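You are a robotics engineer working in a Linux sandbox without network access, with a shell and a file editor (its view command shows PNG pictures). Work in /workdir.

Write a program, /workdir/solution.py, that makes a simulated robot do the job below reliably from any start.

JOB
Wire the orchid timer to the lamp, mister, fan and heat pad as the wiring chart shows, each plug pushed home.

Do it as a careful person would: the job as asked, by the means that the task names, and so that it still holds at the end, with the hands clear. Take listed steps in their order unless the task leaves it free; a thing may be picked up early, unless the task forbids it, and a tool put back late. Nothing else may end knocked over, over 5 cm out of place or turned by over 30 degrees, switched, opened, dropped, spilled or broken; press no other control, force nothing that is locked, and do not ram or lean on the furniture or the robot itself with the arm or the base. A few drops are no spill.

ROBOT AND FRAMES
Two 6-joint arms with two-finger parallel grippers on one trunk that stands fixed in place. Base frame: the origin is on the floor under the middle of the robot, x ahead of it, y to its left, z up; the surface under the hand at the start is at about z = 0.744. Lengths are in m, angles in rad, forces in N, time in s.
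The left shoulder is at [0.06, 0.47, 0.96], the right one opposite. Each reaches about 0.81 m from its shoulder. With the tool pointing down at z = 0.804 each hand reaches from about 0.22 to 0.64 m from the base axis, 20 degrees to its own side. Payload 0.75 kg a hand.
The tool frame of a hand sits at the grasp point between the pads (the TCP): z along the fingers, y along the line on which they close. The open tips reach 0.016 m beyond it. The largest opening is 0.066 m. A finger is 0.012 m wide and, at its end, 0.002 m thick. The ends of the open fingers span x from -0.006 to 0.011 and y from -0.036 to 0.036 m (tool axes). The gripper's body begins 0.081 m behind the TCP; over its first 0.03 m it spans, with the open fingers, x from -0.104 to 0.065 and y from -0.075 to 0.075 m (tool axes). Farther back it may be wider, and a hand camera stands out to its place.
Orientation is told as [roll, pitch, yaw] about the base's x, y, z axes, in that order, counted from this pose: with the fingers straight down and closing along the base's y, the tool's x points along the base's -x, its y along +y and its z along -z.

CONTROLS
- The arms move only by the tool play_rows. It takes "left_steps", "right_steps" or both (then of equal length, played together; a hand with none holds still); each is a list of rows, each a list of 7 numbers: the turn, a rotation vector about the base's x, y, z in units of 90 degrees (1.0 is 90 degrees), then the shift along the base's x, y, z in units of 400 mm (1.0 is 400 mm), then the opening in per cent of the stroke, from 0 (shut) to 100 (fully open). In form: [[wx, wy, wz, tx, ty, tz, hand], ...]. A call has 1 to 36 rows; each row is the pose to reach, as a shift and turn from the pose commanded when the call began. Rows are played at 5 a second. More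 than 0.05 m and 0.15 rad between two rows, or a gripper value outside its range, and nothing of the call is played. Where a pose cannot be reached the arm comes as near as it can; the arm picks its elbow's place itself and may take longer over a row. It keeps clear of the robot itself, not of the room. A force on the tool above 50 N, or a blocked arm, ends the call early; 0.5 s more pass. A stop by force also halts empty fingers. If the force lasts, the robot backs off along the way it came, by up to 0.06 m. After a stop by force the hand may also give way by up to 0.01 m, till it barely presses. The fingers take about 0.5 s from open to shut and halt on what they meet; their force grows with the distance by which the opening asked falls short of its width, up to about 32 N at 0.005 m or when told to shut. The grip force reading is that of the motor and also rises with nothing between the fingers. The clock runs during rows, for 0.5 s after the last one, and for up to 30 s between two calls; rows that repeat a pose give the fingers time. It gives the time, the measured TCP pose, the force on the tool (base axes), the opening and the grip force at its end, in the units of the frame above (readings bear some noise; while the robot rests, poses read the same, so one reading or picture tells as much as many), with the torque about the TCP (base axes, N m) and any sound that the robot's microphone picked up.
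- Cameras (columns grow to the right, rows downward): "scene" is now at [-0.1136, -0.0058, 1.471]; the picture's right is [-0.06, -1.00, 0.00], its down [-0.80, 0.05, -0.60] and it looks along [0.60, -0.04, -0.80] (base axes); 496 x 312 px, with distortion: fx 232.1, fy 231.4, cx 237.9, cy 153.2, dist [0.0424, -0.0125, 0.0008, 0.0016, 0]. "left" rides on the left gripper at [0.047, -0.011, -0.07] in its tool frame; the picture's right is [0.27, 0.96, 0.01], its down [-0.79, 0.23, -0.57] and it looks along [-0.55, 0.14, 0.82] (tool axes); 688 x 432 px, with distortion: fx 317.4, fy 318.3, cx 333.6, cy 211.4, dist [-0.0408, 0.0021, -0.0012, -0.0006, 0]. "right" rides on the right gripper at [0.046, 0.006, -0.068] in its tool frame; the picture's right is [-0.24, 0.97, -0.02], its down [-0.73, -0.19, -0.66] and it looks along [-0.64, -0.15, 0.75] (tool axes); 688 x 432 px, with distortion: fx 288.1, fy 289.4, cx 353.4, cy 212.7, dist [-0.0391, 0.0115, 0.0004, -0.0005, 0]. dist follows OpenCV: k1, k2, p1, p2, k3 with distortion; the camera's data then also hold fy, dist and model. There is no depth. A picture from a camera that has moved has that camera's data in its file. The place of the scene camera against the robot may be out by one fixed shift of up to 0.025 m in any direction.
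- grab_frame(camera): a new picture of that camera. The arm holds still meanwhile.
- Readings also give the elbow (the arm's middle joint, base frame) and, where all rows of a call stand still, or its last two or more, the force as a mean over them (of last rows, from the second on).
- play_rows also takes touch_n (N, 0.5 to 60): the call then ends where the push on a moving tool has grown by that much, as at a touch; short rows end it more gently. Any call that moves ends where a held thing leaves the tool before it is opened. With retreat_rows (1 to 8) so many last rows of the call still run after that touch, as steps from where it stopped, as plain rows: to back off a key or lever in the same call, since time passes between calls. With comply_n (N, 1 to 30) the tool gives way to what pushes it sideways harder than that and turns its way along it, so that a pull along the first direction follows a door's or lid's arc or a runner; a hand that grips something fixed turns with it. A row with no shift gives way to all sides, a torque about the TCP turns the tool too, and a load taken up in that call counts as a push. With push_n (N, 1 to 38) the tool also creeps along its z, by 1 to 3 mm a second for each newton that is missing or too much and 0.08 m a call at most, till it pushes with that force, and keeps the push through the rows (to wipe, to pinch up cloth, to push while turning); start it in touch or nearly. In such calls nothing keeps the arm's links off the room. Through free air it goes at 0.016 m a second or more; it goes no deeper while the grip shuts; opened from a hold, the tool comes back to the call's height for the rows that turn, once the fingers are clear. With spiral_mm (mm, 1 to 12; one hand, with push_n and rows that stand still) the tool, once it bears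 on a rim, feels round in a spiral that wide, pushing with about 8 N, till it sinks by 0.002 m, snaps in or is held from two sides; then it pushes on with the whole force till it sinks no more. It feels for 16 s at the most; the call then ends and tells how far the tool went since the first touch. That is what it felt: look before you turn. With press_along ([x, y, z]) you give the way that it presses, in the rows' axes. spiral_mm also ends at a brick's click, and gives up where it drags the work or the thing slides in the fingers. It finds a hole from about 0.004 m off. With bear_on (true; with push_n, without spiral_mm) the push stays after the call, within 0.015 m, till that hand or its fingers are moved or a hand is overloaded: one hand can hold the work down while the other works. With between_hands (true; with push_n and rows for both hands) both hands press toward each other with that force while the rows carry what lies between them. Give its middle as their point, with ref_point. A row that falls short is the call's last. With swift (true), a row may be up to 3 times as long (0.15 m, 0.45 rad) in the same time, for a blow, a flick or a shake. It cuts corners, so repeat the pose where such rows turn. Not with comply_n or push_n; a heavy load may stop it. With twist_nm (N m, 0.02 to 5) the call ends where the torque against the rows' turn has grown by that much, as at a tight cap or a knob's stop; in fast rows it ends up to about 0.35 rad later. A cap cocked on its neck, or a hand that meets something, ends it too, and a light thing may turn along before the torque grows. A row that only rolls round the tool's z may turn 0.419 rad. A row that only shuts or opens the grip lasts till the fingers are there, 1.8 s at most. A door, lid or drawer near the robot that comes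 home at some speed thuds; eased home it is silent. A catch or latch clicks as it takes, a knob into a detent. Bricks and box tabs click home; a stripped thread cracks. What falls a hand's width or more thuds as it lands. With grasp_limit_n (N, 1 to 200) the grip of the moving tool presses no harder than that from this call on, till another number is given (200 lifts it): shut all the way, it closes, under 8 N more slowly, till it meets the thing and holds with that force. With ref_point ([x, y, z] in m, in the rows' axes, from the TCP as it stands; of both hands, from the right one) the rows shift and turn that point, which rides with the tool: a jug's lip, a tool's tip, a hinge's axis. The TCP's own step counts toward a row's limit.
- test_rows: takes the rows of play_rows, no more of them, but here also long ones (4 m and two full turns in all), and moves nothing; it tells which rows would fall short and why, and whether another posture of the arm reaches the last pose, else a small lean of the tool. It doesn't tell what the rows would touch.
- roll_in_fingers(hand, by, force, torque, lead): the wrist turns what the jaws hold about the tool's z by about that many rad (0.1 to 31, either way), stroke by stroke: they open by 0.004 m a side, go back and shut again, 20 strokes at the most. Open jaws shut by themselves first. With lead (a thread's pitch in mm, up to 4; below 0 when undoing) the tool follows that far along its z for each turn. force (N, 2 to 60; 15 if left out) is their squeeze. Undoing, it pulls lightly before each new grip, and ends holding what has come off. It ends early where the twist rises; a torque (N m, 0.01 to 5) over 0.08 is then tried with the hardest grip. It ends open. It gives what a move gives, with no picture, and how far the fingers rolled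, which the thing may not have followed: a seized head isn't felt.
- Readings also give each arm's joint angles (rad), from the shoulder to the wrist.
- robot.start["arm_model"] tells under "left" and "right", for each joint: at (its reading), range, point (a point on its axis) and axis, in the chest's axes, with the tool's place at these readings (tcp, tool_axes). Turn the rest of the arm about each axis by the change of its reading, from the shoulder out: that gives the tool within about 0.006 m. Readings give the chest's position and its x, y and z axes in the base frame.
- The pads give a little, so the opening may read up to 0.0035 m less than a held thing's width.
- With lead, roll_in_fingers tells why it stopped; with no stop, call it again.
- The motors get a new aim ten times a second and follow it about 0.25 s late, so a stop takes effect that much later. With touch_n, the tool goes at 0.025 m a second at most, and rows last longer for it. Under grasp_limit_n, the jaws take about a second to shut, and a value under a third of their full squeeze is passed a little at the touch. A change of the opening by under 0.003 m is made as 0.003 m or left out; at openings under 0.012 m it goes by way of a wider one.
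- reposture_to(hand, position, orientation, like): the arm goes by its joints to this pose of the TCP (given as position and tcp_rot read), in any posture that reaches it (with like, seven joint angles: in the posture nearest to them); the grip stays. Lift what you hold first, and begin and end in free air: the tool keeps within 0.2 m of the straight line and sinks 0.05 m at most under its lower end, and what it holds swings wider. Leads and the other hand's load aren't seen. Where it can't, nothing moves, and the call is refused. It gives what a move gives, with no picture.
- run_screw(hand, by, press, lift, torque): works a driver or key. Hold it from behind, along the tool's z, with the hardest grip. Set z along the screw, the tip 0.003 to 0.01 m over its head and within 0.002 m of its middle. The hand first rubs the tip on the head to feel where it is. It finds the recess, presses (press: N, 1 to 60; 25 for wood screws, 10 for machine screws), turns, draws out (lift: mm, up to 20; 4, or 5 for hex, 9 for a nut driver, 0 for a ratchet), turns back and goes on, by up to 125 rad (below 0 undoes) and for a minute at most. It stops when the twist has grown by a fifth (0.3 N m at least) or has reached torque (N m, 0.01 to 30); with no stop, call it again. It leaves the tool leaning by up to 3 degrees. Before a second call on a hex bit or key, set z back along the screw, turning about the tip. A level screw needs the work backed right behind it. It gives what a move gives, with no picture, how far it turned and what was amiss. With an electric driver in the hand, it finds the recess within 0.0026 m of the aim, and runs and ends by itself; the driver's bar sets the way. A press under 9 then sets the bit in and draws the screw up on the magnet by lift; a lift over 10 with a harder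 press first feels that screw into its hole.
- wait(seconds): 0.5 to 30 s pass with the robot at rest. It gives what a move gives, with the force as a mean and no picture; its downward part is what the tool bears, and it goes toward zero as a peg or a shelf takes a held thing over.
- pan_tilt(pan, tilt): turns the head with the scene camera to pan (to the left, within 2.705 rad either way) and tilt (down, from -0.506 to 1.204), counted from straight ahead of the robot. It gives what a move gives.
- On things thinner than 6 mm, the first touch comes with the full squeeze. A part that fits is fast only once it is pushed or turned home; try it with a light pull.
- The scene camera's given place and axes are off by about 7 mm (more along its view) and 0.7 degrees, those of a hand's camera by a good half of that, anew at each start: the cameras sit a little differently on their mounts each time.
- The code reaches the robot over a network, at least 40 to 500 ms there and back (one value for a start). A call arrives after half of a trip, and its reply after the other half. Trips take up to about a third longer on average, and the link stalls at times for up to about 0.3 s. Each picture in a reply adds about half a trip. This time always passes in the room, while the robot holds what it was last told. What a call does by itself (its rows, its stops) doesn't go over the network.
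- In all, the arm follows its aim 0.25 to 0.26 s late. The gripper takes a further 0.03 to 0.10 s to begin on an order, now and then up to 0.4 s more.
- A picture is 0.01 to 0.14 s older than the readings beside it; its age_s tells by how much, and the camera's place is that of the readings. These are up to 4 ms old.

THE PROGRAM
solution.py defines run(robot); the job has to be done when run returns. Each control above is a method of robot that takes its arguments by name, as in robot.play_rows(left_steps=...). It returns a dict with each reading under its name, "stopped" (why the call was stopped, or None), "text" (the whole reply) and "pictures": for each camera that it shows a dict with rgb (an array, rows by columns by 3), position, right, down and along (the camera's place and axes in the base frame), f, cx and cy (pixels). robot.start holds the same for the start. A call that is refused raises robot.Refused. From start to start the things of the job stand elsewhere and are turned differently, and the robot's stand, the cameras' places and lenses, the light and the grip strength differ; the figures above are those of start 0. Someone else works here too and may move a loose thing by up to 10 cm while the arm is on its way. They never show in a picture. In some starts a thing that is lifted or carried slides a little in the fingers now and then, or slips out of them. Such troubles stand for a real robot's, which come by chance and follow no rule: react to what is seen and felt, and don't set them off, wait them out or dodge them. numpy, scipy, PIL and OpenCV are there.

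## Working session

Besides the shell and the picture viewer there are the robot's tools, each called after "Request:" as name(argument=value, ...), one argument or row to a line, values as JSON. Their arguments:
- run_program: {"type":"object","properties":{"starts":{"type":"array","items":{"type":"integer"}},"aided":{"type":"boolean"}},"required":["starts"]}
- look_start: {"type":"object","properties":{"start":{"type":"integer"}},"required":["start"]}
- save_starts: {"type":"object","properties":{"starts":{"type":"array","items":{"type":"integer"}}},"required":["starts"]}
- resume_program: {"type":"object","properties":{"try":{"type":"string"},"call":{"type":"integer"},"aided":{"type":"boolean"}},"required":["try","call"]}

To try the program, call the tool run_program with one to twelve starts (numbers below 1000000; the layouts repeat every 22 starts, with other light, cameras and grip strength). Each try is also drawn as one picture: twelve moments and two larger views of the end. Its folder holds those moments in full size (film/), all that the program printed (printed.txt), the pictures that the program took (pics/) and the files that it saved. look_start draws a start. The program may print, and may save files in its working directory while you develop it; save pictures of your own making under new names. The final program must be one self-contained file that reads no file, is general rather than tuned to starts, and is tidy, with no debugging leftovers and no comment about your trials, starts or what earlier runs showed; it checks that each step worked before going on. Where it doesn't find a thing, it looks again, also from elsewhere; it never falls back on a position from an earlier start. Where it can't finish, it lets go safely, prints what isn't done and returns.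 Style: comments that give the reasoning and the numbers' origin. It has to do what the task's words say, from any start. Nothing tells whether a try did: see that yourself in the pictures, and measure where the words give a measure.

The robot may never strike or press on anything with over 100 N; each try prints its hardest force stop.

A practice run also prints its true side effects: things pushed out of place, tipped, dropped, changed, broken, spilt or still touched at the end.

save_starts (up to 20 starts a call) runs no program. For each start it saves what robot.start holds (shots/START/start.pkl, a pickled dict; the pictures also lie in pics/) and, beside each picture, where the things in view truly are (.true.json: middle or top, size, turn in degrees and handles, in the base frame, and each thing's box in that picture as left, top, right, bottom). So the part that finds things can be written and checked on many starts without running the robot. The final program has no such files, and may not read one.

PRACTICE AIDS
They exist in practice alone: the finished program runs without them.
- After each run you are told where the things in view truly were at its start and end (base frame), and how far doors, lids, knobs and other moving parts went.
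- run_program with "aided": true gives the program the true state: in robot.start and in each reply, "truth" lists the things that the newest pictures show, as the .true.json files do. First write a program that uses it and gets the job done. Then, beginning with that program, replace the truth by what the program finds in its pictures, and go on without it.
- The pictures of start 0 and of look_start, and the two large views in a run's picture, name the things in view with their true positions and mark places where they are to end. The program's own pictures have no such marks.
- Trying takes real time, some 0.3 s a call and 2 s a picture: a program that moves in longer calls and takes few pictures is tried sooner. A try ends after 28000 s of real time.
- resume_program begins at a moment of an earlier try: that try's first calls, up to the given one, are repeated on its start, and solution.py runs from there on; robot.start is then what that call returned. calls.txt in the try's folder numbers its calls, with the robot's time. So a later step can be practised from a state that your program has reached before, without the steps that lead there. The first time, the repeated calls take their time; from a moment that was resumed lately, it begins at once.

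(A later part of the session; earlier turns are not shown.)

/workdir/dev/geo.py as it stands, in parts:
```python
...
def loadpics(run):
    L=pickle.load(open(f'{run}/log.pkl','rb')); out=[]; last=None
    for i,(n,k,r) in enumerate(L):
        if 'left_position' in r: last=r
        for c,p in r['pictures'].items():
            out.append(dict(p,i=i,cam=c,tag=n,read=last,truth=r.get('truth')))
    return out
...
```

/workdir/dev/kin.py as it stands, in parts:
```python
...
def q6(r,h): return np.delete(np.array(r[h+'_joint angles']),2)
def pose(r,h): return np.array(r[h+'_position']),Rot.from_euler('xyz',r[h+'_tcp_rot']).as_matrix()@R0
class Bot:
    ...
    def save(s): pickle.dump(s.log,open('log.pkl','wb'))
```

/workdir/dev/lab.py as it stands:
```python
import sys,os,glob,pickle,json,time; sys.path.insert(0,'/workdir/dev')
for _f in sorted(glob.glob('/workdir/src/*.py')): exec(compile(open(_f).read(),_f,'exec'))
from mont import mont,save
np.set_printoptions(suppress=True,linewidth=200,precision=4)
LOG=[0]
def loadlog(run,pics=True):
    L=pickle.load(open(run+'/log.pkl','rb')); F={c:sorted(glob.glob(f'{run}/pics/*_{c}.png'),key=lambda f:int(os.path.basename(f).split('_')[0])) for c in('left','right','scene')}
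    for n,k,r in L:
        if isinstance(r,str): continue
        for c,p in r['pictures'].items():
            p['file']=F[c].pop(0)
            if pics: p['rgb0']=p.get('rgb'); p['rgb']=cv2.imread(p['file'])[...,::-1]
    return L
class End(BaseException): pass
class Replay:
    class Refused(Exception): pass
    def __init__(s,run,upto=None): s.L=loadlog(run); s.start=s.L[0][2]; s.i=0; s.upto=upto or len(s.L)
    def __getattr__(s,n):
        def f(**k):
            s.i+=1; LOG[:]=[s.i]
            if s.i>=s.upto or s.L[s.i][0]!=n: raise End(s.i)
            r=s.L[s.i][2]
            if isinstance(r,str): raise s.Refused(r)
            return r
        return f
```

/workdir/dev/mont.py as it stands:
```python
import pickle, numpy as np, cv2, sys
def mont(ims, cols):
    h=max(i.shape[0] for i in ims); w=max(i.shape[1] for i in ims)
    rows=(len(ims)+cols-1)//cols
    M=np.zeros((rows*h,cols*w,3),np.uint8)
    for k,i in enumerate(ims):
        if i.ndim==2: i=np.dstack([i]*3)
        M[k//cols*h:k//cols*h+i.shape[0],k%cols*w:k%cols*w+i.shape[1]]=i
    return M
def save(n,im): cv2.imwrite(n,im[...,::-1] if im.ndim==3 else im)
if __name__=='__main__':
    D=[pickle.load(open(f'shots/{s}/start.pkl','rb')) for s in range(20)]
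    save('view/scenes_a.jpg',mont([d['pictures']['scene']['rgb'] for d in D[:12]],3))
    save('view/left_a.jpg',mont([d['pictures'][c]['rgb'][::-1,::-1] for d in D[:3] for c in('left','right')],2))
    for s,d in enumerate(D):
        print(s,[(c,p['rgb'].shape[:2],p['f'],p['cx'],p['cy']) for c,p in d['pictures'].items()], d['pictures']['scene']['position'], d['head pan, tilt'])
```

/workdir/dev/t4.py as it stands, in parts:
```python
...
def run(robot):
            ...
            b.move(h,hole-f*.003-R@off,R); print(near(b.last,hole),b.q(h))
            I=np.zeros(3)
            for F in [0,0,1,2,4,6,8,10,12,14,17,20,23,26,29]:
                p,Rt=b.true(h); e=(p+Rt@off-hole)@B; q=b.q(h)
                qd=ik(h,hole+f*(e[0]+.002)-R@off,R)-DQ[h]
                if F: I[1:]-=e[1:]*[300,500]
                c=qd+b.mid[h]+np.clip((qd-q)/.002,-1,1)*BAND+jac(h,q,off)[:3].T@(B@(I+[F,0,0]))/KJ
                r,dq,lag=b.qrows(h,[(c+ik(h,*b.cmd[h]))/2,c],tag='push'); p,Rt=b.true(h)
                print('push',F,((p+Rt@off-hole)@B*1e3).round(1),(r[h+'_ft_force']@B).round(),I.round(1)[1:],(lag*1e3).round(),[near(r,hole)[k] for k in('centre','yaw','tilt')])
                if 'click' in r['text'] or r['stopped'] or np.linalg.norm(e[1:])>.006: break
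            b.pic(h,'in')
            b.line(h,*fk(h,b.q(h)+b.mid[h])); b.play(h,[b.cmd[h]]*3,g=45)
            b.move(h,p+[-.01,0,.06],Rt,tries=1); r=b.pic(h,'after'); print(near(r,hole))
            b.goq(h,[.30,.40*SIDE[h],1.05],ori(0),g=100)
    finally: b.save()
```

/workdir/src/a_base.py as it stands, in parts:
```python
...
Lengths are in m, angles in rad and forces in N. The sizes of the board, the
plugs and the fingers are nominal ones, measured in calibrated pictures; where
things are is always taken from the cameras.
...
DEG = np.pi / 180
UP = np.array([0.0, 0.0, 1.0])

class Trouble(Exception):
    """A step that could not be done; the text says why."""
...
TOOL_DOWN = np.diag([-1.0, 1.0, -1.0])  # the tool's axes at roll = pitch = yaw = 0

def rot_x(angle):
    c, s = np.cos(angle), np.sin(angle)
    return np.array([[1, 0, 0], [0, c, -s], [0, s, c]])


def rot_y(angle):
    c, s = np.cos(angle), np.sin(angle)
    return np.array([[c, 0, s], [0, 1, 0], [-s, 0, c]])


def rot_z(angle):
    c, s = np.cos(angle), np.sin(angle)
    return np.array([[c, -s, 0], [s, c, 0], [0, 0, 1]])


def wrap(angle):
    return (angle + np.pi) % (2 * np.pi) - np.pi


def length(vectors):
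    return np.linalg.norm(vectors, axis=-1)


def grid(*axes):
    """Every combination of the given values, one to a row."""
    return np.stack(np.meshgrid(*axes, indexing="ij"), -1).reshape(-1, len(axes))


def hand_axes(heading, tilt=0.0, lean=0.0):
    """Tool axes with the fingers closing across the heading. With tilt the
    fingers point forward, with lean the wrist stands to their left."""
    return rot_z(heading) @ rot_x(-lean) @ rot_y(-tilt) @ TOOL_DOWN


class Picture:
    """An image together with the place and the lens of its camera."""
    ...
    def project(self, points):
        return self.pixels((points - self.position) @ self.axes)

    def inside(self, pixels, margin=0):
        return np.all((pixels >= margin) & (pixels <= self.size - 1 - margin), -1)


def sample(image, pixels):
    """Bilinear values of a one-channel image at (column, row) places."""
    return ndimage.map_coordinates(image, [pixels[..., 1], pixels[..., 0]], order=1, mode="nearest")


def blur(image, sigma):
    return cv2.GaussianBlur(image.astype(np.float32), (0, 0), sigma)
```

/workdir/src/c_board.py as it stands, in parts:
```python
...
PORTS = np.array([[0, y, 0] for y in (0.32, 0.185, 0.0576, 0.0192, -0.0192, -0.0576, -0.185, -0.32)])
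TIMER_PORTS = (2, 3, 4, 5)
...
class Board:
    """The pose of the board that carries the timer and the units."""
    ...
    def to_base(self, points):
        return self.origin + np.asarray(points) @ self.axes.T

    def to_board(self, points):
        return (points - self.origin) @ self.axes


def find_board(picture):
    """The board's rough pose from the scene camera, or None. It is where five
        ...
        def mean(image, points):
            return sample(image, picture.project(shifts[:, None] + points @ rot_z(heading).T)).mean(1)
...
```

View /workdir/view/a.png

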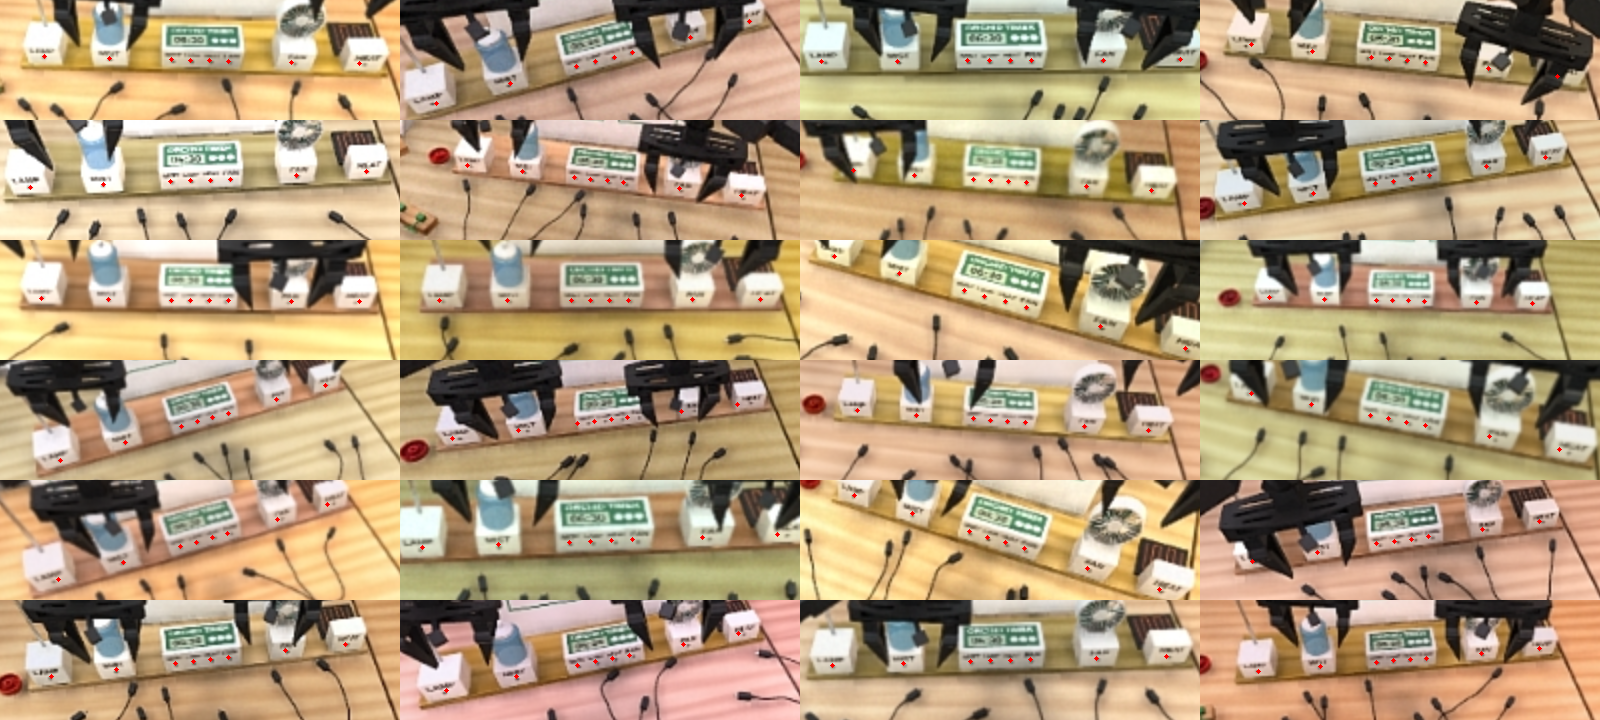

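```bash
cd /workdir && python3 - <<'E'
import re
s=open('src/a_base.py').read()
a=s.index('def rot_x'); b=s.index('def wrap')
s=s[:a]+'''def turn(axis, angle):
    """Rotation matrices about one of the axes X, Y and Z, one for each angle."""
    i, j = (axis + 1) % 3, (axis + 2) % 3
    matrix = np.zeros(np.shape(angle) + (3, 3))
    matrix[..., axis, axis] = 1
    matrix[..., i, i] = matrix[..., j, j] = np.cos(angle)
    matrix[..., j, i], matrix[..., i, j] = np.sin(angle), -np.sin(angle)
    return matrix


def apply(axes, local):
    """Vectors given in these axes, expressed in the frame that the axes are given in."""
    return np.einsum("...ij,...j->...i", axes, local)


def unapply(axes, vectors):
    return np.einsum("...ij,...i->...j", axes, vectors)


'''+s[b:]
s=s.replace('UP = np.array','X, Y, Z = range(3)\nUP = np.array').replace('rot_z(heading) @ rot_x(-lean) @ rot_y(-tilt)','turn(Z, heading) @ turn(X, -lean) @ turn(Y, -tilt)')
open('src/a_base.py','w').write(s)
s=open('src/c_board.py').read().replace('rot_z(heading)','turn(Z, heading)')
s+='''
def hole_candidates(picture, board):
    """Dark spots of a port's size (6.5 mm) on a plain, bright ground, as points
    of the plane of the housings' faces, in the board's frame."""
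    ups, sides = np.arange(-0.12, 0.12, 0.001), np.arange(-0.42, 0.42, 0.001)
    plane = grid([0], sides, ups).reshape(len(sides), len(ups), 3)
    pixels = picture.project(board.to_base(plane))
    face = blur(sample(picture.value, pixels), 1.0)
    level = np.log(face + 5)
    around = np.arange(0, 360, 20) * DEG
    ring = np.array([np.roll(level, (round(7.5 * np.cos(a)), round(7.5 * np.sin(a))), (0, 1)) for a in around])
    score = ring.min(0) - level - np.ptp(ring, axis=0)
    peaks = (score > 0.1) & (score == ndimage.maximum_filter(score, 9)) & picture.inside(pixels, 8)
    window = grid(range(-6, 7), range(-6, 7))
    window = window[length(window) < 6.2]
    spots = []
    for peak in np.argwhere(peaks[9:-9, 9:-9]) + 9:
        cells = tuple((peak + window).T)
        weight = np.maximum(0.7 * face[cells].max() + 0.3 * face[cells].min() - face[cells], 0)
        spots.append(weight @ plane[cells] / weight.sum())
    return np.reshape(spots, (-1, 3))


def match_ports(spots, slack):
    """Pairs spots with ports by the row's uneven spacing. The row may appear
    shifted by up to slack, and a little turned and scaled.
    Returns the ports' indices and the spots' indices."""
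    seen, row = spots[:, 1] + 1j * spots[:, 2], PORTS[:, 1]
    best_score, best = 0, ([], [])
    for (a, b), (i, j) in itertools.product(itertools.combinations(range(len(row)), 2),
                                            itertools.permutations(range(len(seen)), 2)):
        factor = (seen[i] - seen[j]) / (row[a] - row[b])
        if abs(factor - 1) > 0.03 + 2.5 * slack or abs(seen[i] - row[a]) > slack:
            continue
        miss = abs((seen[i] + factor * (row - row[a]))[:, None] - seen)
        hits = np.flatnonzero(miss.min(1) < 0.002 + 0.1 * slack * abs(row) / row[0])
        score = len(hits) - abs(factor - 1) - miss.min(1)[hits].sum() / 0.05
        if score > best_score:
            best_score, best = score, (hits, miss.argmin(1)[hits])
    return best


class Calibration:
    """Fits the board's pose and the errors of both arms to all sightings of the
    ports. An arm's true pose is that of its read joints plus fixed offsets, and
    its camera sits a little off the place that is given for it."""

    # Spreads before any sighting, after the task's account of the errors: the
    # wrist joints are the ones that are degrees off. The camera's shift is
    # already known from where the fingers show in its pictures.
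    BOARD_SPREAD = np.array([0.03, 0.03, 0.01, 0.05])
    ARM_SPREAD = np.repeat([0.007, 0.06, 0.0005, 0.005], 3)
    PIXEL_SPREAD = 0.5

    def __init__(self, board, arms):
        self.board, self.arms = board, arms
        self.rough = np.r_[board.origin, board.heading]
        self.sightings = {arm: [] for arm in arms}

    def sight(self, arm, picture, slack):
        """Notes the ports that the picture shows, and tells whether it shows any."""
        spots = hole_candidates(picture, self.board)
        ports, matched = match_ports(spots, slack)
        # With much slack, it takes four ports in a row to be sure which they are.
        if len(ports) < (4 if slack > 0.019 else 2):
            return False
        pixels = picture.project(self.board.to_base(spots[matched]))
        self.sightings[arm] += [(picture.joints, port, pixel) for port, pixel in zip(ports, pixels)]
        return True

    def misfit(self, arm, board, errors):
        if not self.sightings[arm]:
            return np.zeros((0, 2))
        joints, ports, pixels = map(np.array, zip(*self.sightings[arm]))
        return arm.would_see(joints, board.to_base(PORTS[ports]), errors) - pixels

    def solve(self):
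        spread = np.r_[self.BOARD_SPREAD, self.ARM_SPREAD, self.ARM_SPREAD]
        prior = np.concatenate([self.rough] + [np.r_[np.zeros(6), arm.camera_shift, np.zeros(3)] for arm in self.arms])

        def unpack(scaled):
            values = prior + spread * scaled
            return Board(values[:3], values[3]), values[4:].reshape(2, -1)

        def residuals(scaled):
            board, errors = unpack(scaled)
            miss = np.vstack([self.misfit(arm, board, e) for arm, e in zip(self.arms, errors)]) / self.PIXEL_SPREAD
            # Large misses count by their root, so that a stray spot does little harm.
            return np.r_[scaled, (miss / (1 + (miss / 2) ** 2) ** 0.25).ravel()]

        now = np.concatenate([self.board.origin, [self.board.heading]] + [arm.errors for arm in self.arms])
        self.board, errors = unpack(optimize.least_squares(residuals, (now - prior) / spread, method="lm").x)
        for arm, e in zip(self.arms, errors):
            arm.errors = e

    def telling_views(self, arm, taken, count):
        """Postures, as read, whose views of the ports would add most to the
        postures taken so far (they raise the determinant of the fit's information most)."""
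        board = self.board
        options = grid(np.array([-40, -15, 15, 40]) * DEG + board.heading, np.array([-5, 12, 30]) * DEG,
                       np.array([-10, 12, 32]) * DEG * arm.side, [0.2, 0.27, 0.34],
                       np.array([0, 0.07, 0.14, 0.21]) * arm.side, [-0.45, -0.15])
        axes = hand_axes(*options[:, :3].T)
        camera_axes = axes @ arm.mount_axes
        ray = camera_axes[..., 2] + options[:, 5:] * camera_axes[..., 1]
        target = board.origin + options[:, 4:5] * board.axes[:, 1]
        position = target - options[:, 3:4] * ray / length(ray)[:, None] - axes @ arm.mount_position
        joints = arm.joints_for(position, axes)
        corners = board.to_board(position[:, None] + apply(axes[:, None], HAND_CORNERS))
        # 4 cm short of the tall units and well over the leads, while the errors are unknown.
        clear = (corners[..., X].max(1) < -0.02) & (corners[..., Z].min(1) > 0.05)
        joints = np.vstack([joints[clear & comfortable(joints)]] + taken)

        def pixels(change):
            moved = Board(board.origin + change[:3], board.heading + change[3])
            return arm.would_see(joints[:, None], moved.to_base(PORTS), arm.errors + change[4:])

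        spread = np.r_[self.BOARD_SPREAD, self.ARM_SPREAD]
        plain = pixels(0 * spread)
        sight = PORTS - board.to_board(arm.camera_pose(joints)[0])[:, None]
        usable = arm.unmasked(plain, 20) & (length(sight) < 0.42) & (sight[..., X] > 0.5 * length(sight))
        slopes = np.stack([(pixels(0.01 * change) - plain) / 0.01 for change in np.diag(spread)], -1)
        gains = np.einsum("np,npki,npkj->nij", usable / self.PIXEL_SPREAD ** 2, slopes, slopes)
        open_options = np.flatnonzero(usable[:len(joints) - len(taken), TIMER_PORTS].all(1) if not self.sightings[arm]
                                      else usable[:len(joints) - len(taken)].sum(1) >= 2)
        known = np.eye(len(spread)) + gains[len(joints) - len(taken):].sum(0)
        chosen = []
        while len(chosen) < count and len(open_options):
            best = open_options[np.linalg.slogdet(known + gains[open_options])[1].argmax()]
            open_options = open_options[open_options != best]
            known += gains[best]
            chosen.append(joints[best])
        return chosen

'''
open('src/c_board.py','w').write(s)
E
cat > src/b_arm.py <<'E'

# ---------------------------------------------------------------- the arms

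# Link lengths, and the crank of the upper arm, as the robot's arm model gives them.
UPPER_ARM, FOREARM, HAND, CRANK = 0.3059, 0.300, 0.1997, 0.196
FULL_OPENING = 0.066
# The box round the gripper's body that the task gives, and the open finger tips.
HAND_CORNERS = np.vstack([grid([-0.104, 0.065], [-0.075, 0.075], [-0.081, -0.111]),
                          grid([0], [-0.036, 0.036], [0.016])])
# How far each joint's aim must lead it to overcome its friction, and its
# stiffness in N m / rad: both from the way the readings trail the commands.
FRICTION = np.array([0.003, 0.014, 0.0055, 0.0015, 0.002, 0.002])
STIFFNESS = np.array([80.0, 290.0, 260.0, 90.0, 135.0, 30.0])


def comfortable(joints):
    """Within the joints' ranges, and well away from a straight elbow and a
    straight wrist, where the arm no longer follows its rows."""
    return np.all((joints > [-0.9, -1.0, 0.7, -2.0, 0.27, -2.9]) & (joints < [1.9, 1.15, 2.85, 2.0, 2.1, 2.9]), -1)


def finger_outline(opening, reach):
    """For each finger, four points of the tool frame along which the hand's
    camera sees its outline: down the outer edge, across the tip, and up the front edge."""
    back, front = np.array([0.0087, opening / 2, 0.0153]), np.array([-0.0011, opening / 2, 0.0154])
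    outer = back + [0, 0.0024, 0]
    finger = np.array([outer + reach * np.array([0.203, 0.428, -1]), outer, back,
                       front, front + reach * np.array([-0.352, 0.095, -1])])
    return np.array([finger, finger * [1, -1, 1]])


class Arm:
    """One arm with its gripper and camera. Joints are as read; poses are true
    ones, that is, corrected by the calibration."""

    def __init__(self, robot, name):
        self.robot, self.name = robot, name
        self.side = 1 if name == "left" else -1
        self.shoulder = np.array([0.06, 0.47 * self.side, 0.96])
        self.errors = np.zeros(12)  # six joint offsets, the camera's shift and its turn
        self.camera_shift = np.zeros(3)
        self.sag = np.array([0, -0.012, -0.014, 0, 0, 0])  # the aim's lead that bears the arm's weight
        self.friction = FRICTION.copy()
        self.take(robot.start)
        self.aim = self.joints
        self.opening = self.width
        self.lens = Picture(robot.start["pictures"][name])
        position, axes = self.forward(self.joints)
        self.mount_position = (self.lens.position - position) @ axes
        self.mount_axes = axes.T @ self.lens.axes
        self.mask_fingers()

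    # Kinematics: these take single postures or whole arrays of them.

    def forward(self, joints):
        q = np.moveaxis(joints, -1, 0)
        waist = turn(Z, -self.side * q[0])
        upper, fore = waist @ turn(Y, q[1] + CRANK), waist @ turn(Y, q[1] + q[2])
        axes = fore @ turn(Z, -self.side * q[3]) @ turn(Y, q[4]) @ turn(Z, -self.side * q[5])
        return self.shoulder + UPPER_ARM * upper[..., Z] + FOREARM * fore[..., Z] + HAND * axes[..., Z], axes

    def inverse(self, position, axes):
        """Joints with the elbow up; a pose out of reach comes out with the elbow straight."""
        x, y, z = np.moveaxis(position - HAND * axes[..., Z] - self.shoulder, -1, 0)
        span = np.clip(np.sqrt(x * x + y * y + z * z), 0.05, UPPER_ARM + FOREARM - 1e-6)
        waist, slope = np.arctan2(y, x), np.arctan2(np.hypot(x, y), z)
        upper = slope - np.arccos((UPPER_ARM ** 2 + span ** 2 - FOREARM ** 2) / (2 * UPPER_ARM * span))
        fore = slope + np.arccos((FOREARM ** 2 + span ** 2 - UPPER_ARM ** 2) / (2 * FOREARM * span))
        wrist = turn(Y, -fore) @ turn(Z, -waist) @ axes
        return np.stack([-self.side * waist, upper - CRANK, fore - upper + CRANK,
                         -self.side * np.arctan2(wrist[..., Y, Z], wrist[..., X, Z]),
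                         np.arctan2(length(wrist[..., :2, Z]), wrist[..., Z, Z]),
                         -self.side * np.arctan2(wrist[..., Z, Y], -wrist[..., Z, X])], -1)

    def joints_for(self, position, axes):
        return self.inverse(position, axes) - self.errors[:6]

    def pose(self, joints=None):
        return self.forward((self.joints if joints is None else joints) + self.errors[:6])

    def point(self, local, joints=None):
        """Where a point of the tool frame is."""
        position, axes = self.pose(joints)
        return position + apply(axes, local)

    # The camera.

    def camera_pose(self, joints, errors=None):
        errors = self.errors if errors is None else errors
        position, axes = self.forward(joints + errors[:6])
        # The turn is about the finger tips, so it leaves them in place in the picture.
        tips, slant = np.array([0.004, 0, 0.010]), Rotation.from_rotvec(errors[9:]).as_matrix()
        mount = tips + slant @ (self.mount_position + errors[6:9] - tips)
        return position + axes @ mount, axes @ slant @ self.mount_axes

    def would_see(self, joints, points, errors=None):
        position, axes = self.camera_pose(joints, errors)
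        return self.lens.pixels(unapply(axes, points - position))

    def tool_pixels(self, local):
        """Where points of the tool frame show in the hand's pictures."""
        return self.lens.pixels((local - self.mount_position - self.camera_shift) @ self.mount_axes)

    def place(self, picture):
        """Gives the picture its camera's true pose, by the present calibration."""
        picture.position, picture.axes = self.camera_pose(picture.joints)
        return picture

    def look(self):
        picture = Picture(self.robot.grab_frame(camera=self.name)["pictures"][self.name])
        axes = picture.axes @ self.mount_axes.T
        picture.joints = self.inverse(picture.position - axes @ self.mount_position, axes)
        picture.call = LOG[0]  #DEV
        return self.place(picture)

    def mask_fingers(self):
        """Notes for each pixel how far it is from the open fingers and the picture's rim."""
        free = np.zeros(self.lens.value.shape, np.uint8)
        free[1:-1, 1:-1] = 1
        for sign, *outlines in zip((1, -1), *(finger_outline(FULL_OPENING, reach) for reach in (0.03, 0.06, 0.08))):
            pixels = self.tool_pixels(np.vstack(outlines + [[0, 0.07 * sign, -0.075]]))
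            cv2.fillConvexPoly(free, cv2.convexHull(pixels.astype(np.int32)), 0)
        self.free_view = cv2.distanceTransform(free, cv2.DIST_L2, 5)

    def unmasked(self, pixels, margin):
        return sample(self.free_view, pixels) > margin

    def find_fingers(self, pictures):
        """Measures the camera's shift on its bracket by the outline of the open
        fingers, the only thing that stays sharp in the mean of different views."""
        image = blur(np.mean([picture.value for picture in pictures], 0), 0.7)
        self.camera_shift = np.zeros(3)
        outline = finger_outline(FULL_OPENING, 0.03)
        starts, ends = outline[:, (0, 2, 3), None], outline[:, (1, 3, 4), None]
        points = starts + np.linspace(0.15, 0.85, 10)[:, None] * (ends - starts)
        along = self.tool_pixels(points + 0.01 * (ends - starts)) - self.tool_pixels(points)
        along[1] *= -1
        normals = (along[..., ::-1] * [-1, 1] / length(along)[..., None]).reshape(-1, 2)
        points = points.reshape(-1, 3)
        across = np.arange(-0.009, 0.0091, 0.0008)
        shifts = grid(across, across, np.arange(-0.012, 0.0121, 0.003)) @ self.mount_axes.T
        pixels = self.tool_pixels(points - shifts[:, None])
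        contrast = np.log((sample(image, pixels + 3 * normals) + 10) / (sample(image, pixels - 3 * normals) + 10))
        fit = np.r_[1000 * shifts[np.minimum(contrast, 0.8).mean(1).argmax()], 0]
        for _ in range(3):
            edges = find_edges(image, self.tool_pixels(points - fit[:3] / 1000), normals, 4)[0]
            # The fourth unknown is how many pixels glare eats off every dark edge.
            fit = optimize.least_squares(
                lambda f: ((self.tool_pixels(points - f[:3] / 1000) - edges) * normals).sum(1) - f[3],
                fit, loss="cauchy", f_scale=0.5).x
        self.camera_shift = fit[:3] / 1000
        self.glare = fit[3]
        self.mask_fingers()

    # Motion.

    def take(self, reply):
        axes = Rotation.from_euler("xyz", reply[self.name + "_tcp_rot"]).as_matrix() @ TOOL_DOWN
        self.joints = self.inverse(np.array(reply[self.name + "_position"]), axes)
        self.force = np.array(reply[self.name + "_ft_force"])
        self.width = reply[self.name + "_width"]

    def play(self, aims):
        """Plays joint aims as rows, and returns the reply."""
        position, axes = self.forward(self.aim)
        positions, all_axes = self.forward(np.array(aims))
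        rows = np.c_[Rotation.from_matrix(all_axes @ axes.T).as_rotvec() / (np.pi / 2), (positions - position) / 0.4,
                     np.full(len(aims), min(100.0, 100 * self.opening / FULL_OPENING))]
        reply = self.robot.play_rows(**{self.name + "_steps": rows.tolist()})
        self.take(reply)
        self.aim = self.joints if reply["stopped"] else aims[-1]
        return reply

    def anchor(self):
        """Rows count from the commanded pose, which is unknown at the start and
        after a stop. A posture call sets it to a known one."""
        self.aim = self.joints + self.sag
        position, axes = self.forward(self.aim)
        self.take(self.robot.reposture_to(
            hand=self.name, position=position.tolist(), like=np.insert(self.aim, 2, 0).tolist(),
            orientation=Rotation.from_matrix(axes @ TOOL_DOWN).as_euler("xyz").tolist()))

    def path(self, goal, speed):
        """Joints for each row of an eased move. The tool goes straight and turns as
        it would if the joints moved evenly, which keeps the wrist from straightening."""
        start, end = self.forward(self.joints)[0], self.forward(goal)[0]
        for count in itertools.count(2):
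            share = np.linspace(0, 1, count + 1)[:, None]
            share = share * share * (3 - 2 * share)
            even = self.joints + share * (goal - self.joints)
            straight = self.inverse(start + share * (end - start), self.forward(even)[1])
            path = straight if np.all(comfortable(straight) >= comfortable(even)) else even
            positions, axes = self.forward(path)
            turns = Rotation.from_matrix(axes[1:] @ axes[:-1].transpose(0, 2, 1)).magnitude()
            if length(np.diff(positions, axis=0)).max() < 0.2 * speed and turns.max() < 0.12 and abs(np.diff(path, axis=0)).max() < 0.2:
                return path

    def go(self, goal, speed=0.16):
        """Moves to these joints. Each aim leads its joint by the sag, and by the
        friction in the direction in which that joint is moving."""
        path = self.path(goal, speed)
        sense, aims = np.zeros(6), []
        for before, joints in zip(path, path[1:]):
            sense = np.clip(sense + (joints - before) / 0.0015, -1, 1)
            aims.append(joints + self.sag + sense * self.friction)
        for first in range(0, len(aims), 36):
            reply = self.play(aims[first:first + 36])
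            if reply["stopped"]:
                raise Trouble(f"the {self.name} arm was stopped: {reply['stopped']}")
        MOVES.append((self.name, path[0], goal, sense, self.aim, self.joints, len(aims), path[-1] - path[max(0, len(path) - 5)]))  #DEV

    def move(self, position, axes, speed=0.16):
        self.go(self.joints_for(position, axes), speed)

    def park(self):
        """High up at the arm's own side, out of the other arm's way and of the scene camera's view."""
        self.move(np.array([0.30, 0.46 * self.side, 1.02]), hand_axes(0.0))


MOVES = []  #DEV
E
cat >> src/a_base.py <<'E'

def find_edges(image, pixels, normals, reach):
    """Where the image goes from dark to bright along each normal, within reach
    pixels, and by how much it brightens there."""
    steps = np.arange(-reach, reach + 0.1, 0.25)
    profiles = sample(image, pixels[:, None] + normals[:, None] * steps[:, None])
    weight = np.maximum(np.diff(profiles), 0) ** 3 + 1e-9
    offsets = weight @ (steps[1:] - 0.125) / weight.sum(1)
    return pixels + normals * offsets[:, None], profiles[:, -1] - profiles[:, 0]

E
python3 - <<'E'
exec(open('dev/lab.py').read())
for run in('runs/005_start0','runs/005_start22'):
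    R=Replay(run); arms=[Arm(R,n) for n in('left','right')]; cal=Calibration(find_board(Picture(R.start['pictures']['scene'])),arms)
    for arm in arms:
        P=[]
        for i,(n,k,r) in enumerate(R.L):
            if n.startswith('grab') and arm.name in r['pictures']:
                R.L[i]=('grab_frame',k,r); R.i=i-1; P.append(arm.look())
        arm.find_fingers(P[:4]); print(arm.camera_shift,arm.glare); arm.find_fingers(P[4:8]); print(arm.camera_shift,arm.glare)
        t=time.time(); V=cal.telling_views(arm,[],6); print(np.array(V).round(2),time.time()-t)
        for p in P:
            t=time.time(); sp=hole_candidates(p,cal.board); print(len(sp),match_ports(sp,.1)[0],cal.sight(arm,p,.1),end='; ')
        print(time.time()-t)
    t=time.time(); cal.solve(); print(time.time()-t,cal.board.origin,cal.board.heading/DEG)
    for arm in arms: print(arm.errors*1e3,np.percentile(length(cal.misfit(arm,cal.board,arm.errors)),[50,90,100]))
save('view/a.png',mont([np.where((a.free_view<3)[...,None],a.lens.rgb//2+np.uint8([100,0,0]),a.lens.rgb) for a in arms],2))
E
```

```text
[ 0.538 -0.144  0.776] -5.5 [0.8479 0.2624]
[ 0.0076 -0.0053 -0.0024] 0.39560899724485293
[ 0.0076 -0.0053 -0.0024] 0.3951005190419686
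[[ 1.01  0.73  0.95 -0.48  1.17  0.74]
 [ 0.7   0.39  1.84  0.94  0.33 -0.32]
 [ 1.28  0.74  1.07 -0.64  0.82  1.92]
 [ 1.08  0.82  0.98 -0.37  0.91  0.41]
 [ 0.93  0.44  1.27 -0.16  0.88  0.7 ]
 [ 0.93  0.65  1.37  0.3   0.39  0.49]] 0.008835077285766602
2 [0 2] False; 1 [] False; 2 [0 1] False; 1 [] False; 2 [0 1] False; 1 [] False; 1 [] False; 5 [1 3 4 5] True; 0 [] False; 1 [] False; 2 [0 1] False; 3 [0 1 4] False; 6 [0 3 4 5] True; 6 [0 3 4 5] True; 6 [1 3 4 5] True; 2 [0 1] False; 3 [0 3 4] False; 4 [2 3 4] False; 1 [] False; 2 [0 1] False; 1 [] False; 4 [0 3 4] False; 4 [1 5] False; 5 [1 2 3] False; 3 [4 7] False; 4 [0 4 5] False; 2 [] False; 3 [0 1 2] False; 6 [0 3 4 5] True; 4 [1 2 3] False; 6 [0 3 4 5] True; 5 [2 3 5] False; 11 [0 3 4] False; 5 [1 3 4 5] True; 3 [0 1] False; 7 [2 3 4] False; 0.08271026611328125
[ 0.0005 -0.0013 -0.0025] 0.174340521917851
[ 0.0006 -0.0013 -0.0025] 0.17625365747275132
[[ 0.68  0.16  1.94 -0.25  0.86  0.2 ]
 [ 1.06  0.45  1.82 -1.02  0.79  2.73]
 [ 0.55 -0.    2.16 -0.06  0.42  0.49]
 [ 0.4   0.06  2.46  1.73  0.34 -1.24]
 [ 1.   -0.15  2.56 -1.36  0.41  2.71]
 [ 0.94  0.53  1.37 -0.57  1.3   1.43]] 0.012510299682617188
0 [] False; 1 [] False; 1 [] False; 4 [] False; 2 [] False; 5 [4 5 6 7] True; 2 [] False; 5 [2 3 4 5 6] True; 3 [4 5 6] False; 1 [] False; 1 [] False; 2 [6 7] False; 2 [4 6] False; 6 [2 3 4 5 6] True; 6 [2 3 4 5 6] True; 4 [1 5 6] False; 8 [2 3 4 5 6] True; 4 [2 3 4 5] True; 6 [3 4 5 6 7] True; 6 [1 2 3 4 5 6] True; 2 [] False; 1 [] False; 7 [1 2 3 4 5 6 7] True; 8 [0 1 2 3 4 5 6] True; 6 [2 3 4 5 7] True; 6 [2 3 4 5 7] True; 8 [0 1 2 3 4 5 7] True; 9 [1 2 3 4 5 6 7] True; 7 [0 2 3 4 5 7] True; 7 [2 3 4 5 6 7] True; 6 [1 2 3] False; 6 [0 2 3 4 5] True; 4 [1 2 3 4] True; 6 [1 2 3 4 5] True; 7 [1 2 3 4 6 7] True; 4 [0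 2 3 4] True; 0.07674479484558105
0.4801158905029297 [ 0.5076 -0.1262  0.78  ] -5.644129704089256
[ -11.334   -22.0313  -29.9513   10.4146  128.6845 -160.6601    7.3469   -6.7375   -1.8843   14.9815  -14.0045    1.7046] [ 8.2254 26.3204 42.0788]
[ 2.0244 -3.676   0.3694 29.9647 -8.8735  0.2116  0.2169 -0.894  -1.7813 -2.2429 -1.0174 -0.1646] [0.282 0.616 2.393]
[ 0.538 -0.158  0.776] -6.499999999999999 [0.7811 0.2301]
[ 0.0052  0.0011 -0.0085] 0.24756158928529237
[ 0.0052  0.001  -0.0086] 0.2906996093811857
[[ 0.95  0.68  1.07 -0.16  0.84  0.7 ]
 [ 0.97  0.55  1.32 -0.51  0.97  0.78]
 [ 0.85  0.37  1.68  0.3   0.58 -0.12]
 [ 1.18  0.46  1.61 -0.79  0.56  2.07]
 [ 0.76  0.33  1.66  0.52  0.5   0.16]
 [ 1.05  0.51  1.24 -0.33  0.94  0.33]] 0.008960485458374023
2 [0 2] False; 1 [] False; 2 [0 1] False; 3 [] False; 2 [0 1] False; 1 [] False; 1 [] False; 5 [1 3 4 5] True; 0 [] False; 1 [] False; 2 [0 1] False; 3 [0 1 4] False; 6 [0 3 4 5] True; 6 [0 3 4 5] True; 7 [0 4 5 7] True; 2 [0 1] False; 3 [0 3 4] False; 4 [2 3 4] False; 3 [] False; 2 [0 1] False; 2 [1 4] False; 4 [0 3 4] False; 5 [1 5] False; 9 [1 2 3] False; 4 [3 4 7] False; 6 [0 3 4 5] True; 2 [] False; 3 [0 3] False; 6 [2 3 4 5] True; 4 [2 6] False; 14 [0 3 4 5] True; 5 [2 3 5] False; 10 [2 3 6] False; 5 [2 3 4] False; 9 [0 1 2] False; 8 [2 3 4 5] True; 0.06937313079833984
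[ 0.0001  0.002  -0.0033] 0.22802001707331707
[ 0.0001  0.002  -0.0032] 0.21819990836543565
[[ 0.79  0.18  1.85 -0.59  0.86  0.94]
 [ 0.02 -0.02  2.47  1.33  0.56 -1.11]
 [ 1.07  0.51  1.64 -0.93  0.88  2.61]
 [ 0.95  0.15  1.97 -0.62  1.13  1.58]
 [ 1.03  0.78  1.05 -0.55  1.41  1.47]
 [ 0.79  0.16  2.11 -0.61  0.45  0.65]] 0.01089334487915039
1 [] False; 2 [6 7] False; 3 [3 7] False; 2 [] False; 2 [] False; 7 [2 3 4 5 6 7] True; 2 [] False; 3 [4 5 6] False; 6 [3 4 5 6 7] True; 1 [] False; 1 [] False; 4 [3 4 6 7] True; 1 [] False; 5 [2 3 4 5 6] True; 5 [2 3 4 5 6] True; 4 [0 1 5] False; 8 [2 3 4 5 6 7] True; 4 [2 3 4 5] True; 4 [4 5 6 7] True; 8 [1 2 3 4 5 6] True; 4 [3 6 7] False; 3 [1 5 6] False; 8 [2 3 4 5 6 7] True; 8 [0 1 2 3 4 5 6] True; 6 [3 4 5 7] True; 6 [3 4 5 7] True; 8 [0 1 2 3 4 5] True; 7 [2 3 4 5 6 7] True; 7 [0 1 2 3 4 5] True; 8 [0 2 3 4 5 6 7] True; 6 [2 3] False; 7 [0 1 2 3 4 5] True; 4 [1 2 3 4] True; 6 [0 2 3 4 5] True; 7 [2 3 4 5 6 7] True; 5 [0 2 3 4] True; 0.0671544075012207
0.3194599151611328 [ 0.5099 -0.1301  0.7798] -6.11190008936633
[   9.0604  -19.231    -8.3389   -4.2346   71.9216 -135.1923    4.4756    1.679    -9.6937    4.1073  -19.296     0.6849] [11.822  23.9167 29.3471]
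[ -5.4214  -4.5183   3.175   29.5421 -11.1761   3.3311  -0.6229   2.1799  -2.5359   3.7625  -5.2037  -0.0389] [0.2531 0.7762 2.0374]
```

View /workdir/view/a.png

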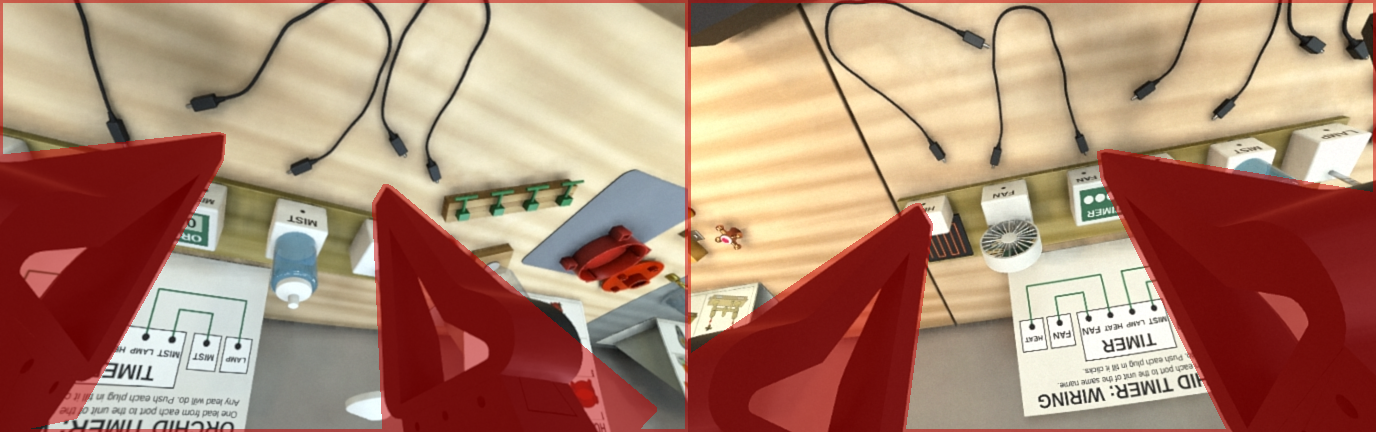

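```bash
cd /workdir && python3 - <<'E'
s=open('src/c_board.py').read()
a=s.index('def match_ports'); b=s.index('class Calibration')
s=s[:a]+'''def match_timer(spots):
    """The timer's ports among the spots, known by being four in an even row of
    about the right pitch and direction. Returns {port: spot}."""
    best_miss, best = 0.003, {}
    for first, last in itertools.permutations(spots, 2):
        if length(first - last - (PORTS[TIMER_PORTS[0]] - PORTS[TIMER_PORTS[-1]])) < 0.035:
            miss = length(np.linspace(first, last, 4)[:, None] - spots)
            if miss.min(1).max() < best_miss and abs(first + last)[Y] < 0.2:
                best_miss, best = miss.min(1).max(), dict(zip(TIMER_PORTS, spots[miss.argmin(1)]))
    return best


def match_nearest(spots, slack):
    """For each port, the nearest spot within slack of where it should be."""
    return {port: min(spots, key=lambda spot: length(spot - place)) for port, place in enumerate(PORTS)
            if np.any(length(spots - place) < slack)}


'''+s[b:]
a=s.index('    def sight('); b=s.index('    def misfit')
s=s[:a]+'''    def fit(self, arm, pictures):
        """Calibrates the arm from these pictures, first by the timer's ports,
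        then by all. Returns in how many of the pictures ports were found."""
        for slack in (None, 0.015, 0.004):
            self.sightings[arm], used = [], 0
            for picture in pictures:
                spots = hole_candidates(arm.place(picture), self.board)
                found = match_nearest(spots, slack) if slack else match_timer(spots)
                self.sightings[arm] += [(picture.joints, port, picture.project(self.board.to_base(spot)))
                                        for port, spot in found.items()]
                used += len(found) >= 2
            if not used:
                break
            self.solve()
        return used

'''+s[b:]
s=s.replace('''        usable = arm.unmasked(plain, 20) & (length(sight) < 0.42) & (sight[..., X] > 0.5 * length(sight))
''','''        # A port is usable if it is clear of the fingers and at least 3 pixels across its narrow way.
        narrow = 0.0065 * arm.lens.focal[0] * sight[..., X] / length(sight) ** 2
        usable = arm.unmasked(plain, 15 if self.sightings[arm] else 30) & (narrow > 3)
''').replace("# 4 cm short of the tall units and well over the leads, while the errors are unknown.","# Short of the tall units and well over the leads, even with the errors unknown.")
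open('src/c_board.py','w').write(s)
E
python3 - <<'E'
exec(open('dev/lab.py').read())
for run in('runs/005_start0','runs/005_start22'):
    R=Replay(run); arms=[Arm(R,n) for n in('left','right')]; cal=Calibration(find_board(Picture(R.start['pictures']['scene'])),arms); PP={}
    for arm in arms:
        P=PP[arm]=[]
        for i,(n,k,r) in enumerate(R.L):
            if n.startswith('grab') and arm.name in r['pictures']:
                R.L[i]=('grab_frame',k,r); R.i=i-1; P.append(arm.look())
        arm.find_fingers(P[:4]); print(cal.fit(arm,P))
    print(cal.board.origin,cal.board.heading/DEG); A=[]
    for arm in arms:
        print(arm.errors*1e3,np.percentile(length(cal.misfit(arm,cal.board,arm.errors)),[50,90,100]))
        for p in PP[arm]:
            f=match_nearest(hole_candidates(arm.place(p),cal.board),.004); s=PORTS-cal.board.to_board(p.position); nar=.0065*p.focal[0]*s[:,0]/length(s)**2
            for k in np.flatnonzero(arm.unmasked(p.project(cal.board.to_base(PORTS)),15)): A.append([k,nar[k],k in f,*((f[k]-PORTS[k])[1:]*1e3 if k in f else [np.nan]*2),*(s[k,1:]/s[k,0])])
    A=np.array(A)
    print([(lo,int(m.sum()),round(A[m,2].mean(),2)) for lo in(1,2,3,4,5,6) for m in [(A[:,1]>lo)&(A[:,1]<lo+1)] if m.any()])
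    for k in range(8):
        B=A[(A[:,0]==k)&(A[:,2]>0)]; n=len(B); M=np.r_[np.c_[-B[:,5],np.ones(n),np.zeros(n)],np.c_[-B[:,6],np.zeros(n),np.ones(n)]]; x=np.linalg.lstsq(M,np.r_[B[:,3],B[:,4]],rcond=None)[0]; print(k,n,x.round(2),(M@x-np.r_[B[:,3],B[:,4]]).std().round(2),end=' | ')
    print()
E
```

```text
[ 0.538 -0.144  0.776] -5.5 [0.8479 0.2624]
28
26
[ 0.5082 -0.1275  0.7802] -5.754873113698851
[   2.4989    4.6538   -8.9263  -39.0945   52.4272 -104.5823    6.9846   -5.1833   -1.3706    2.5393    2.8528    0.6886] [0.4191 0.789  1.1848]
[-0.7944 -5.0632  2.0415 30.1928 -9.548   0.1618  0.3111 -0.6634 -1.7033 -1.8171 -1.4706 -0.2557] [0.2622 0.7607 2.0112]
[(1, 8, np.float64(0.75)), (2, 32, np.float64(1.0)), (3, 84, np.float64(1.0)), (4, 46, np.float64(1.0)), (5, 21, np.float64(1.0)), (6, 16, np.float64(1.0))]
0 27 [ 1.6   0.43 -0.64] 0.48 | 1 33 [-0.43  0.07 -0.06] 0.38 | 2 29 [-0.23 -0.04  0.1 ] 0.27 | 3 27 [-0.11 -0.04  0.05] 0.28 | 4 29 [-0.09 -0.01 -0.07] 0.25 | 5 28 [ 0.04  0.01 -0.12] 0.3 | 6 20 [ 0.17 -0.13 -0.46] 0.41 | 7 13 [ 1.03 -0.46 -0.2 ] 0.24 | 
[ 0.538 -0.158  0.776] -6.499999999999999 [0.7811 0.2301]
28
30
[ 0.5081 -0.1277  0.78  ] -5.783494331211887
[  2.4083   5.7639 -10.1623 -39.63    52.938  -97.2818   4.2388   0.9418  -7.9599  -2.9701  -4.8188   0.72  ] [0.3227 0.6245 0.7754]
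[ -0.4605  -5.4229   3.3762  29.9186 -10.4906   3.237   -0.6927   2.3622  -2.3567   3.6774  -5.2092  -0.1098] [0.2682 0.8076 1.9418]
[(1, 12, np.float64(0.67)), (2, 50, np.float64(1.0)), (3, 82, np.float64(1.0)), (4, 52, np.float64(1.0)), (5, 16, np.float64(1.0)), (6, 6, np.float64(1.0))]
0 27 [ 1.78  0.47 -0.63] 0.47 | 1 30 [-0.18  0.07 -0.32] 0.31 | 2 29 [-0.17 -0.03  0.06] 0.23 | 3 33 [-0.13 -0.04  0.02] 0.22 | 4 30 [-0.08  0.   -0.09] 0.22 | 5 28 [-0.01  0.02 -0.07] 0.26 | 6 21 [ 0.02 -0.1  -0.31] 0.44 | 7 17 [ 0.95 -0.39 -0.2 ] 0.3 | 
```

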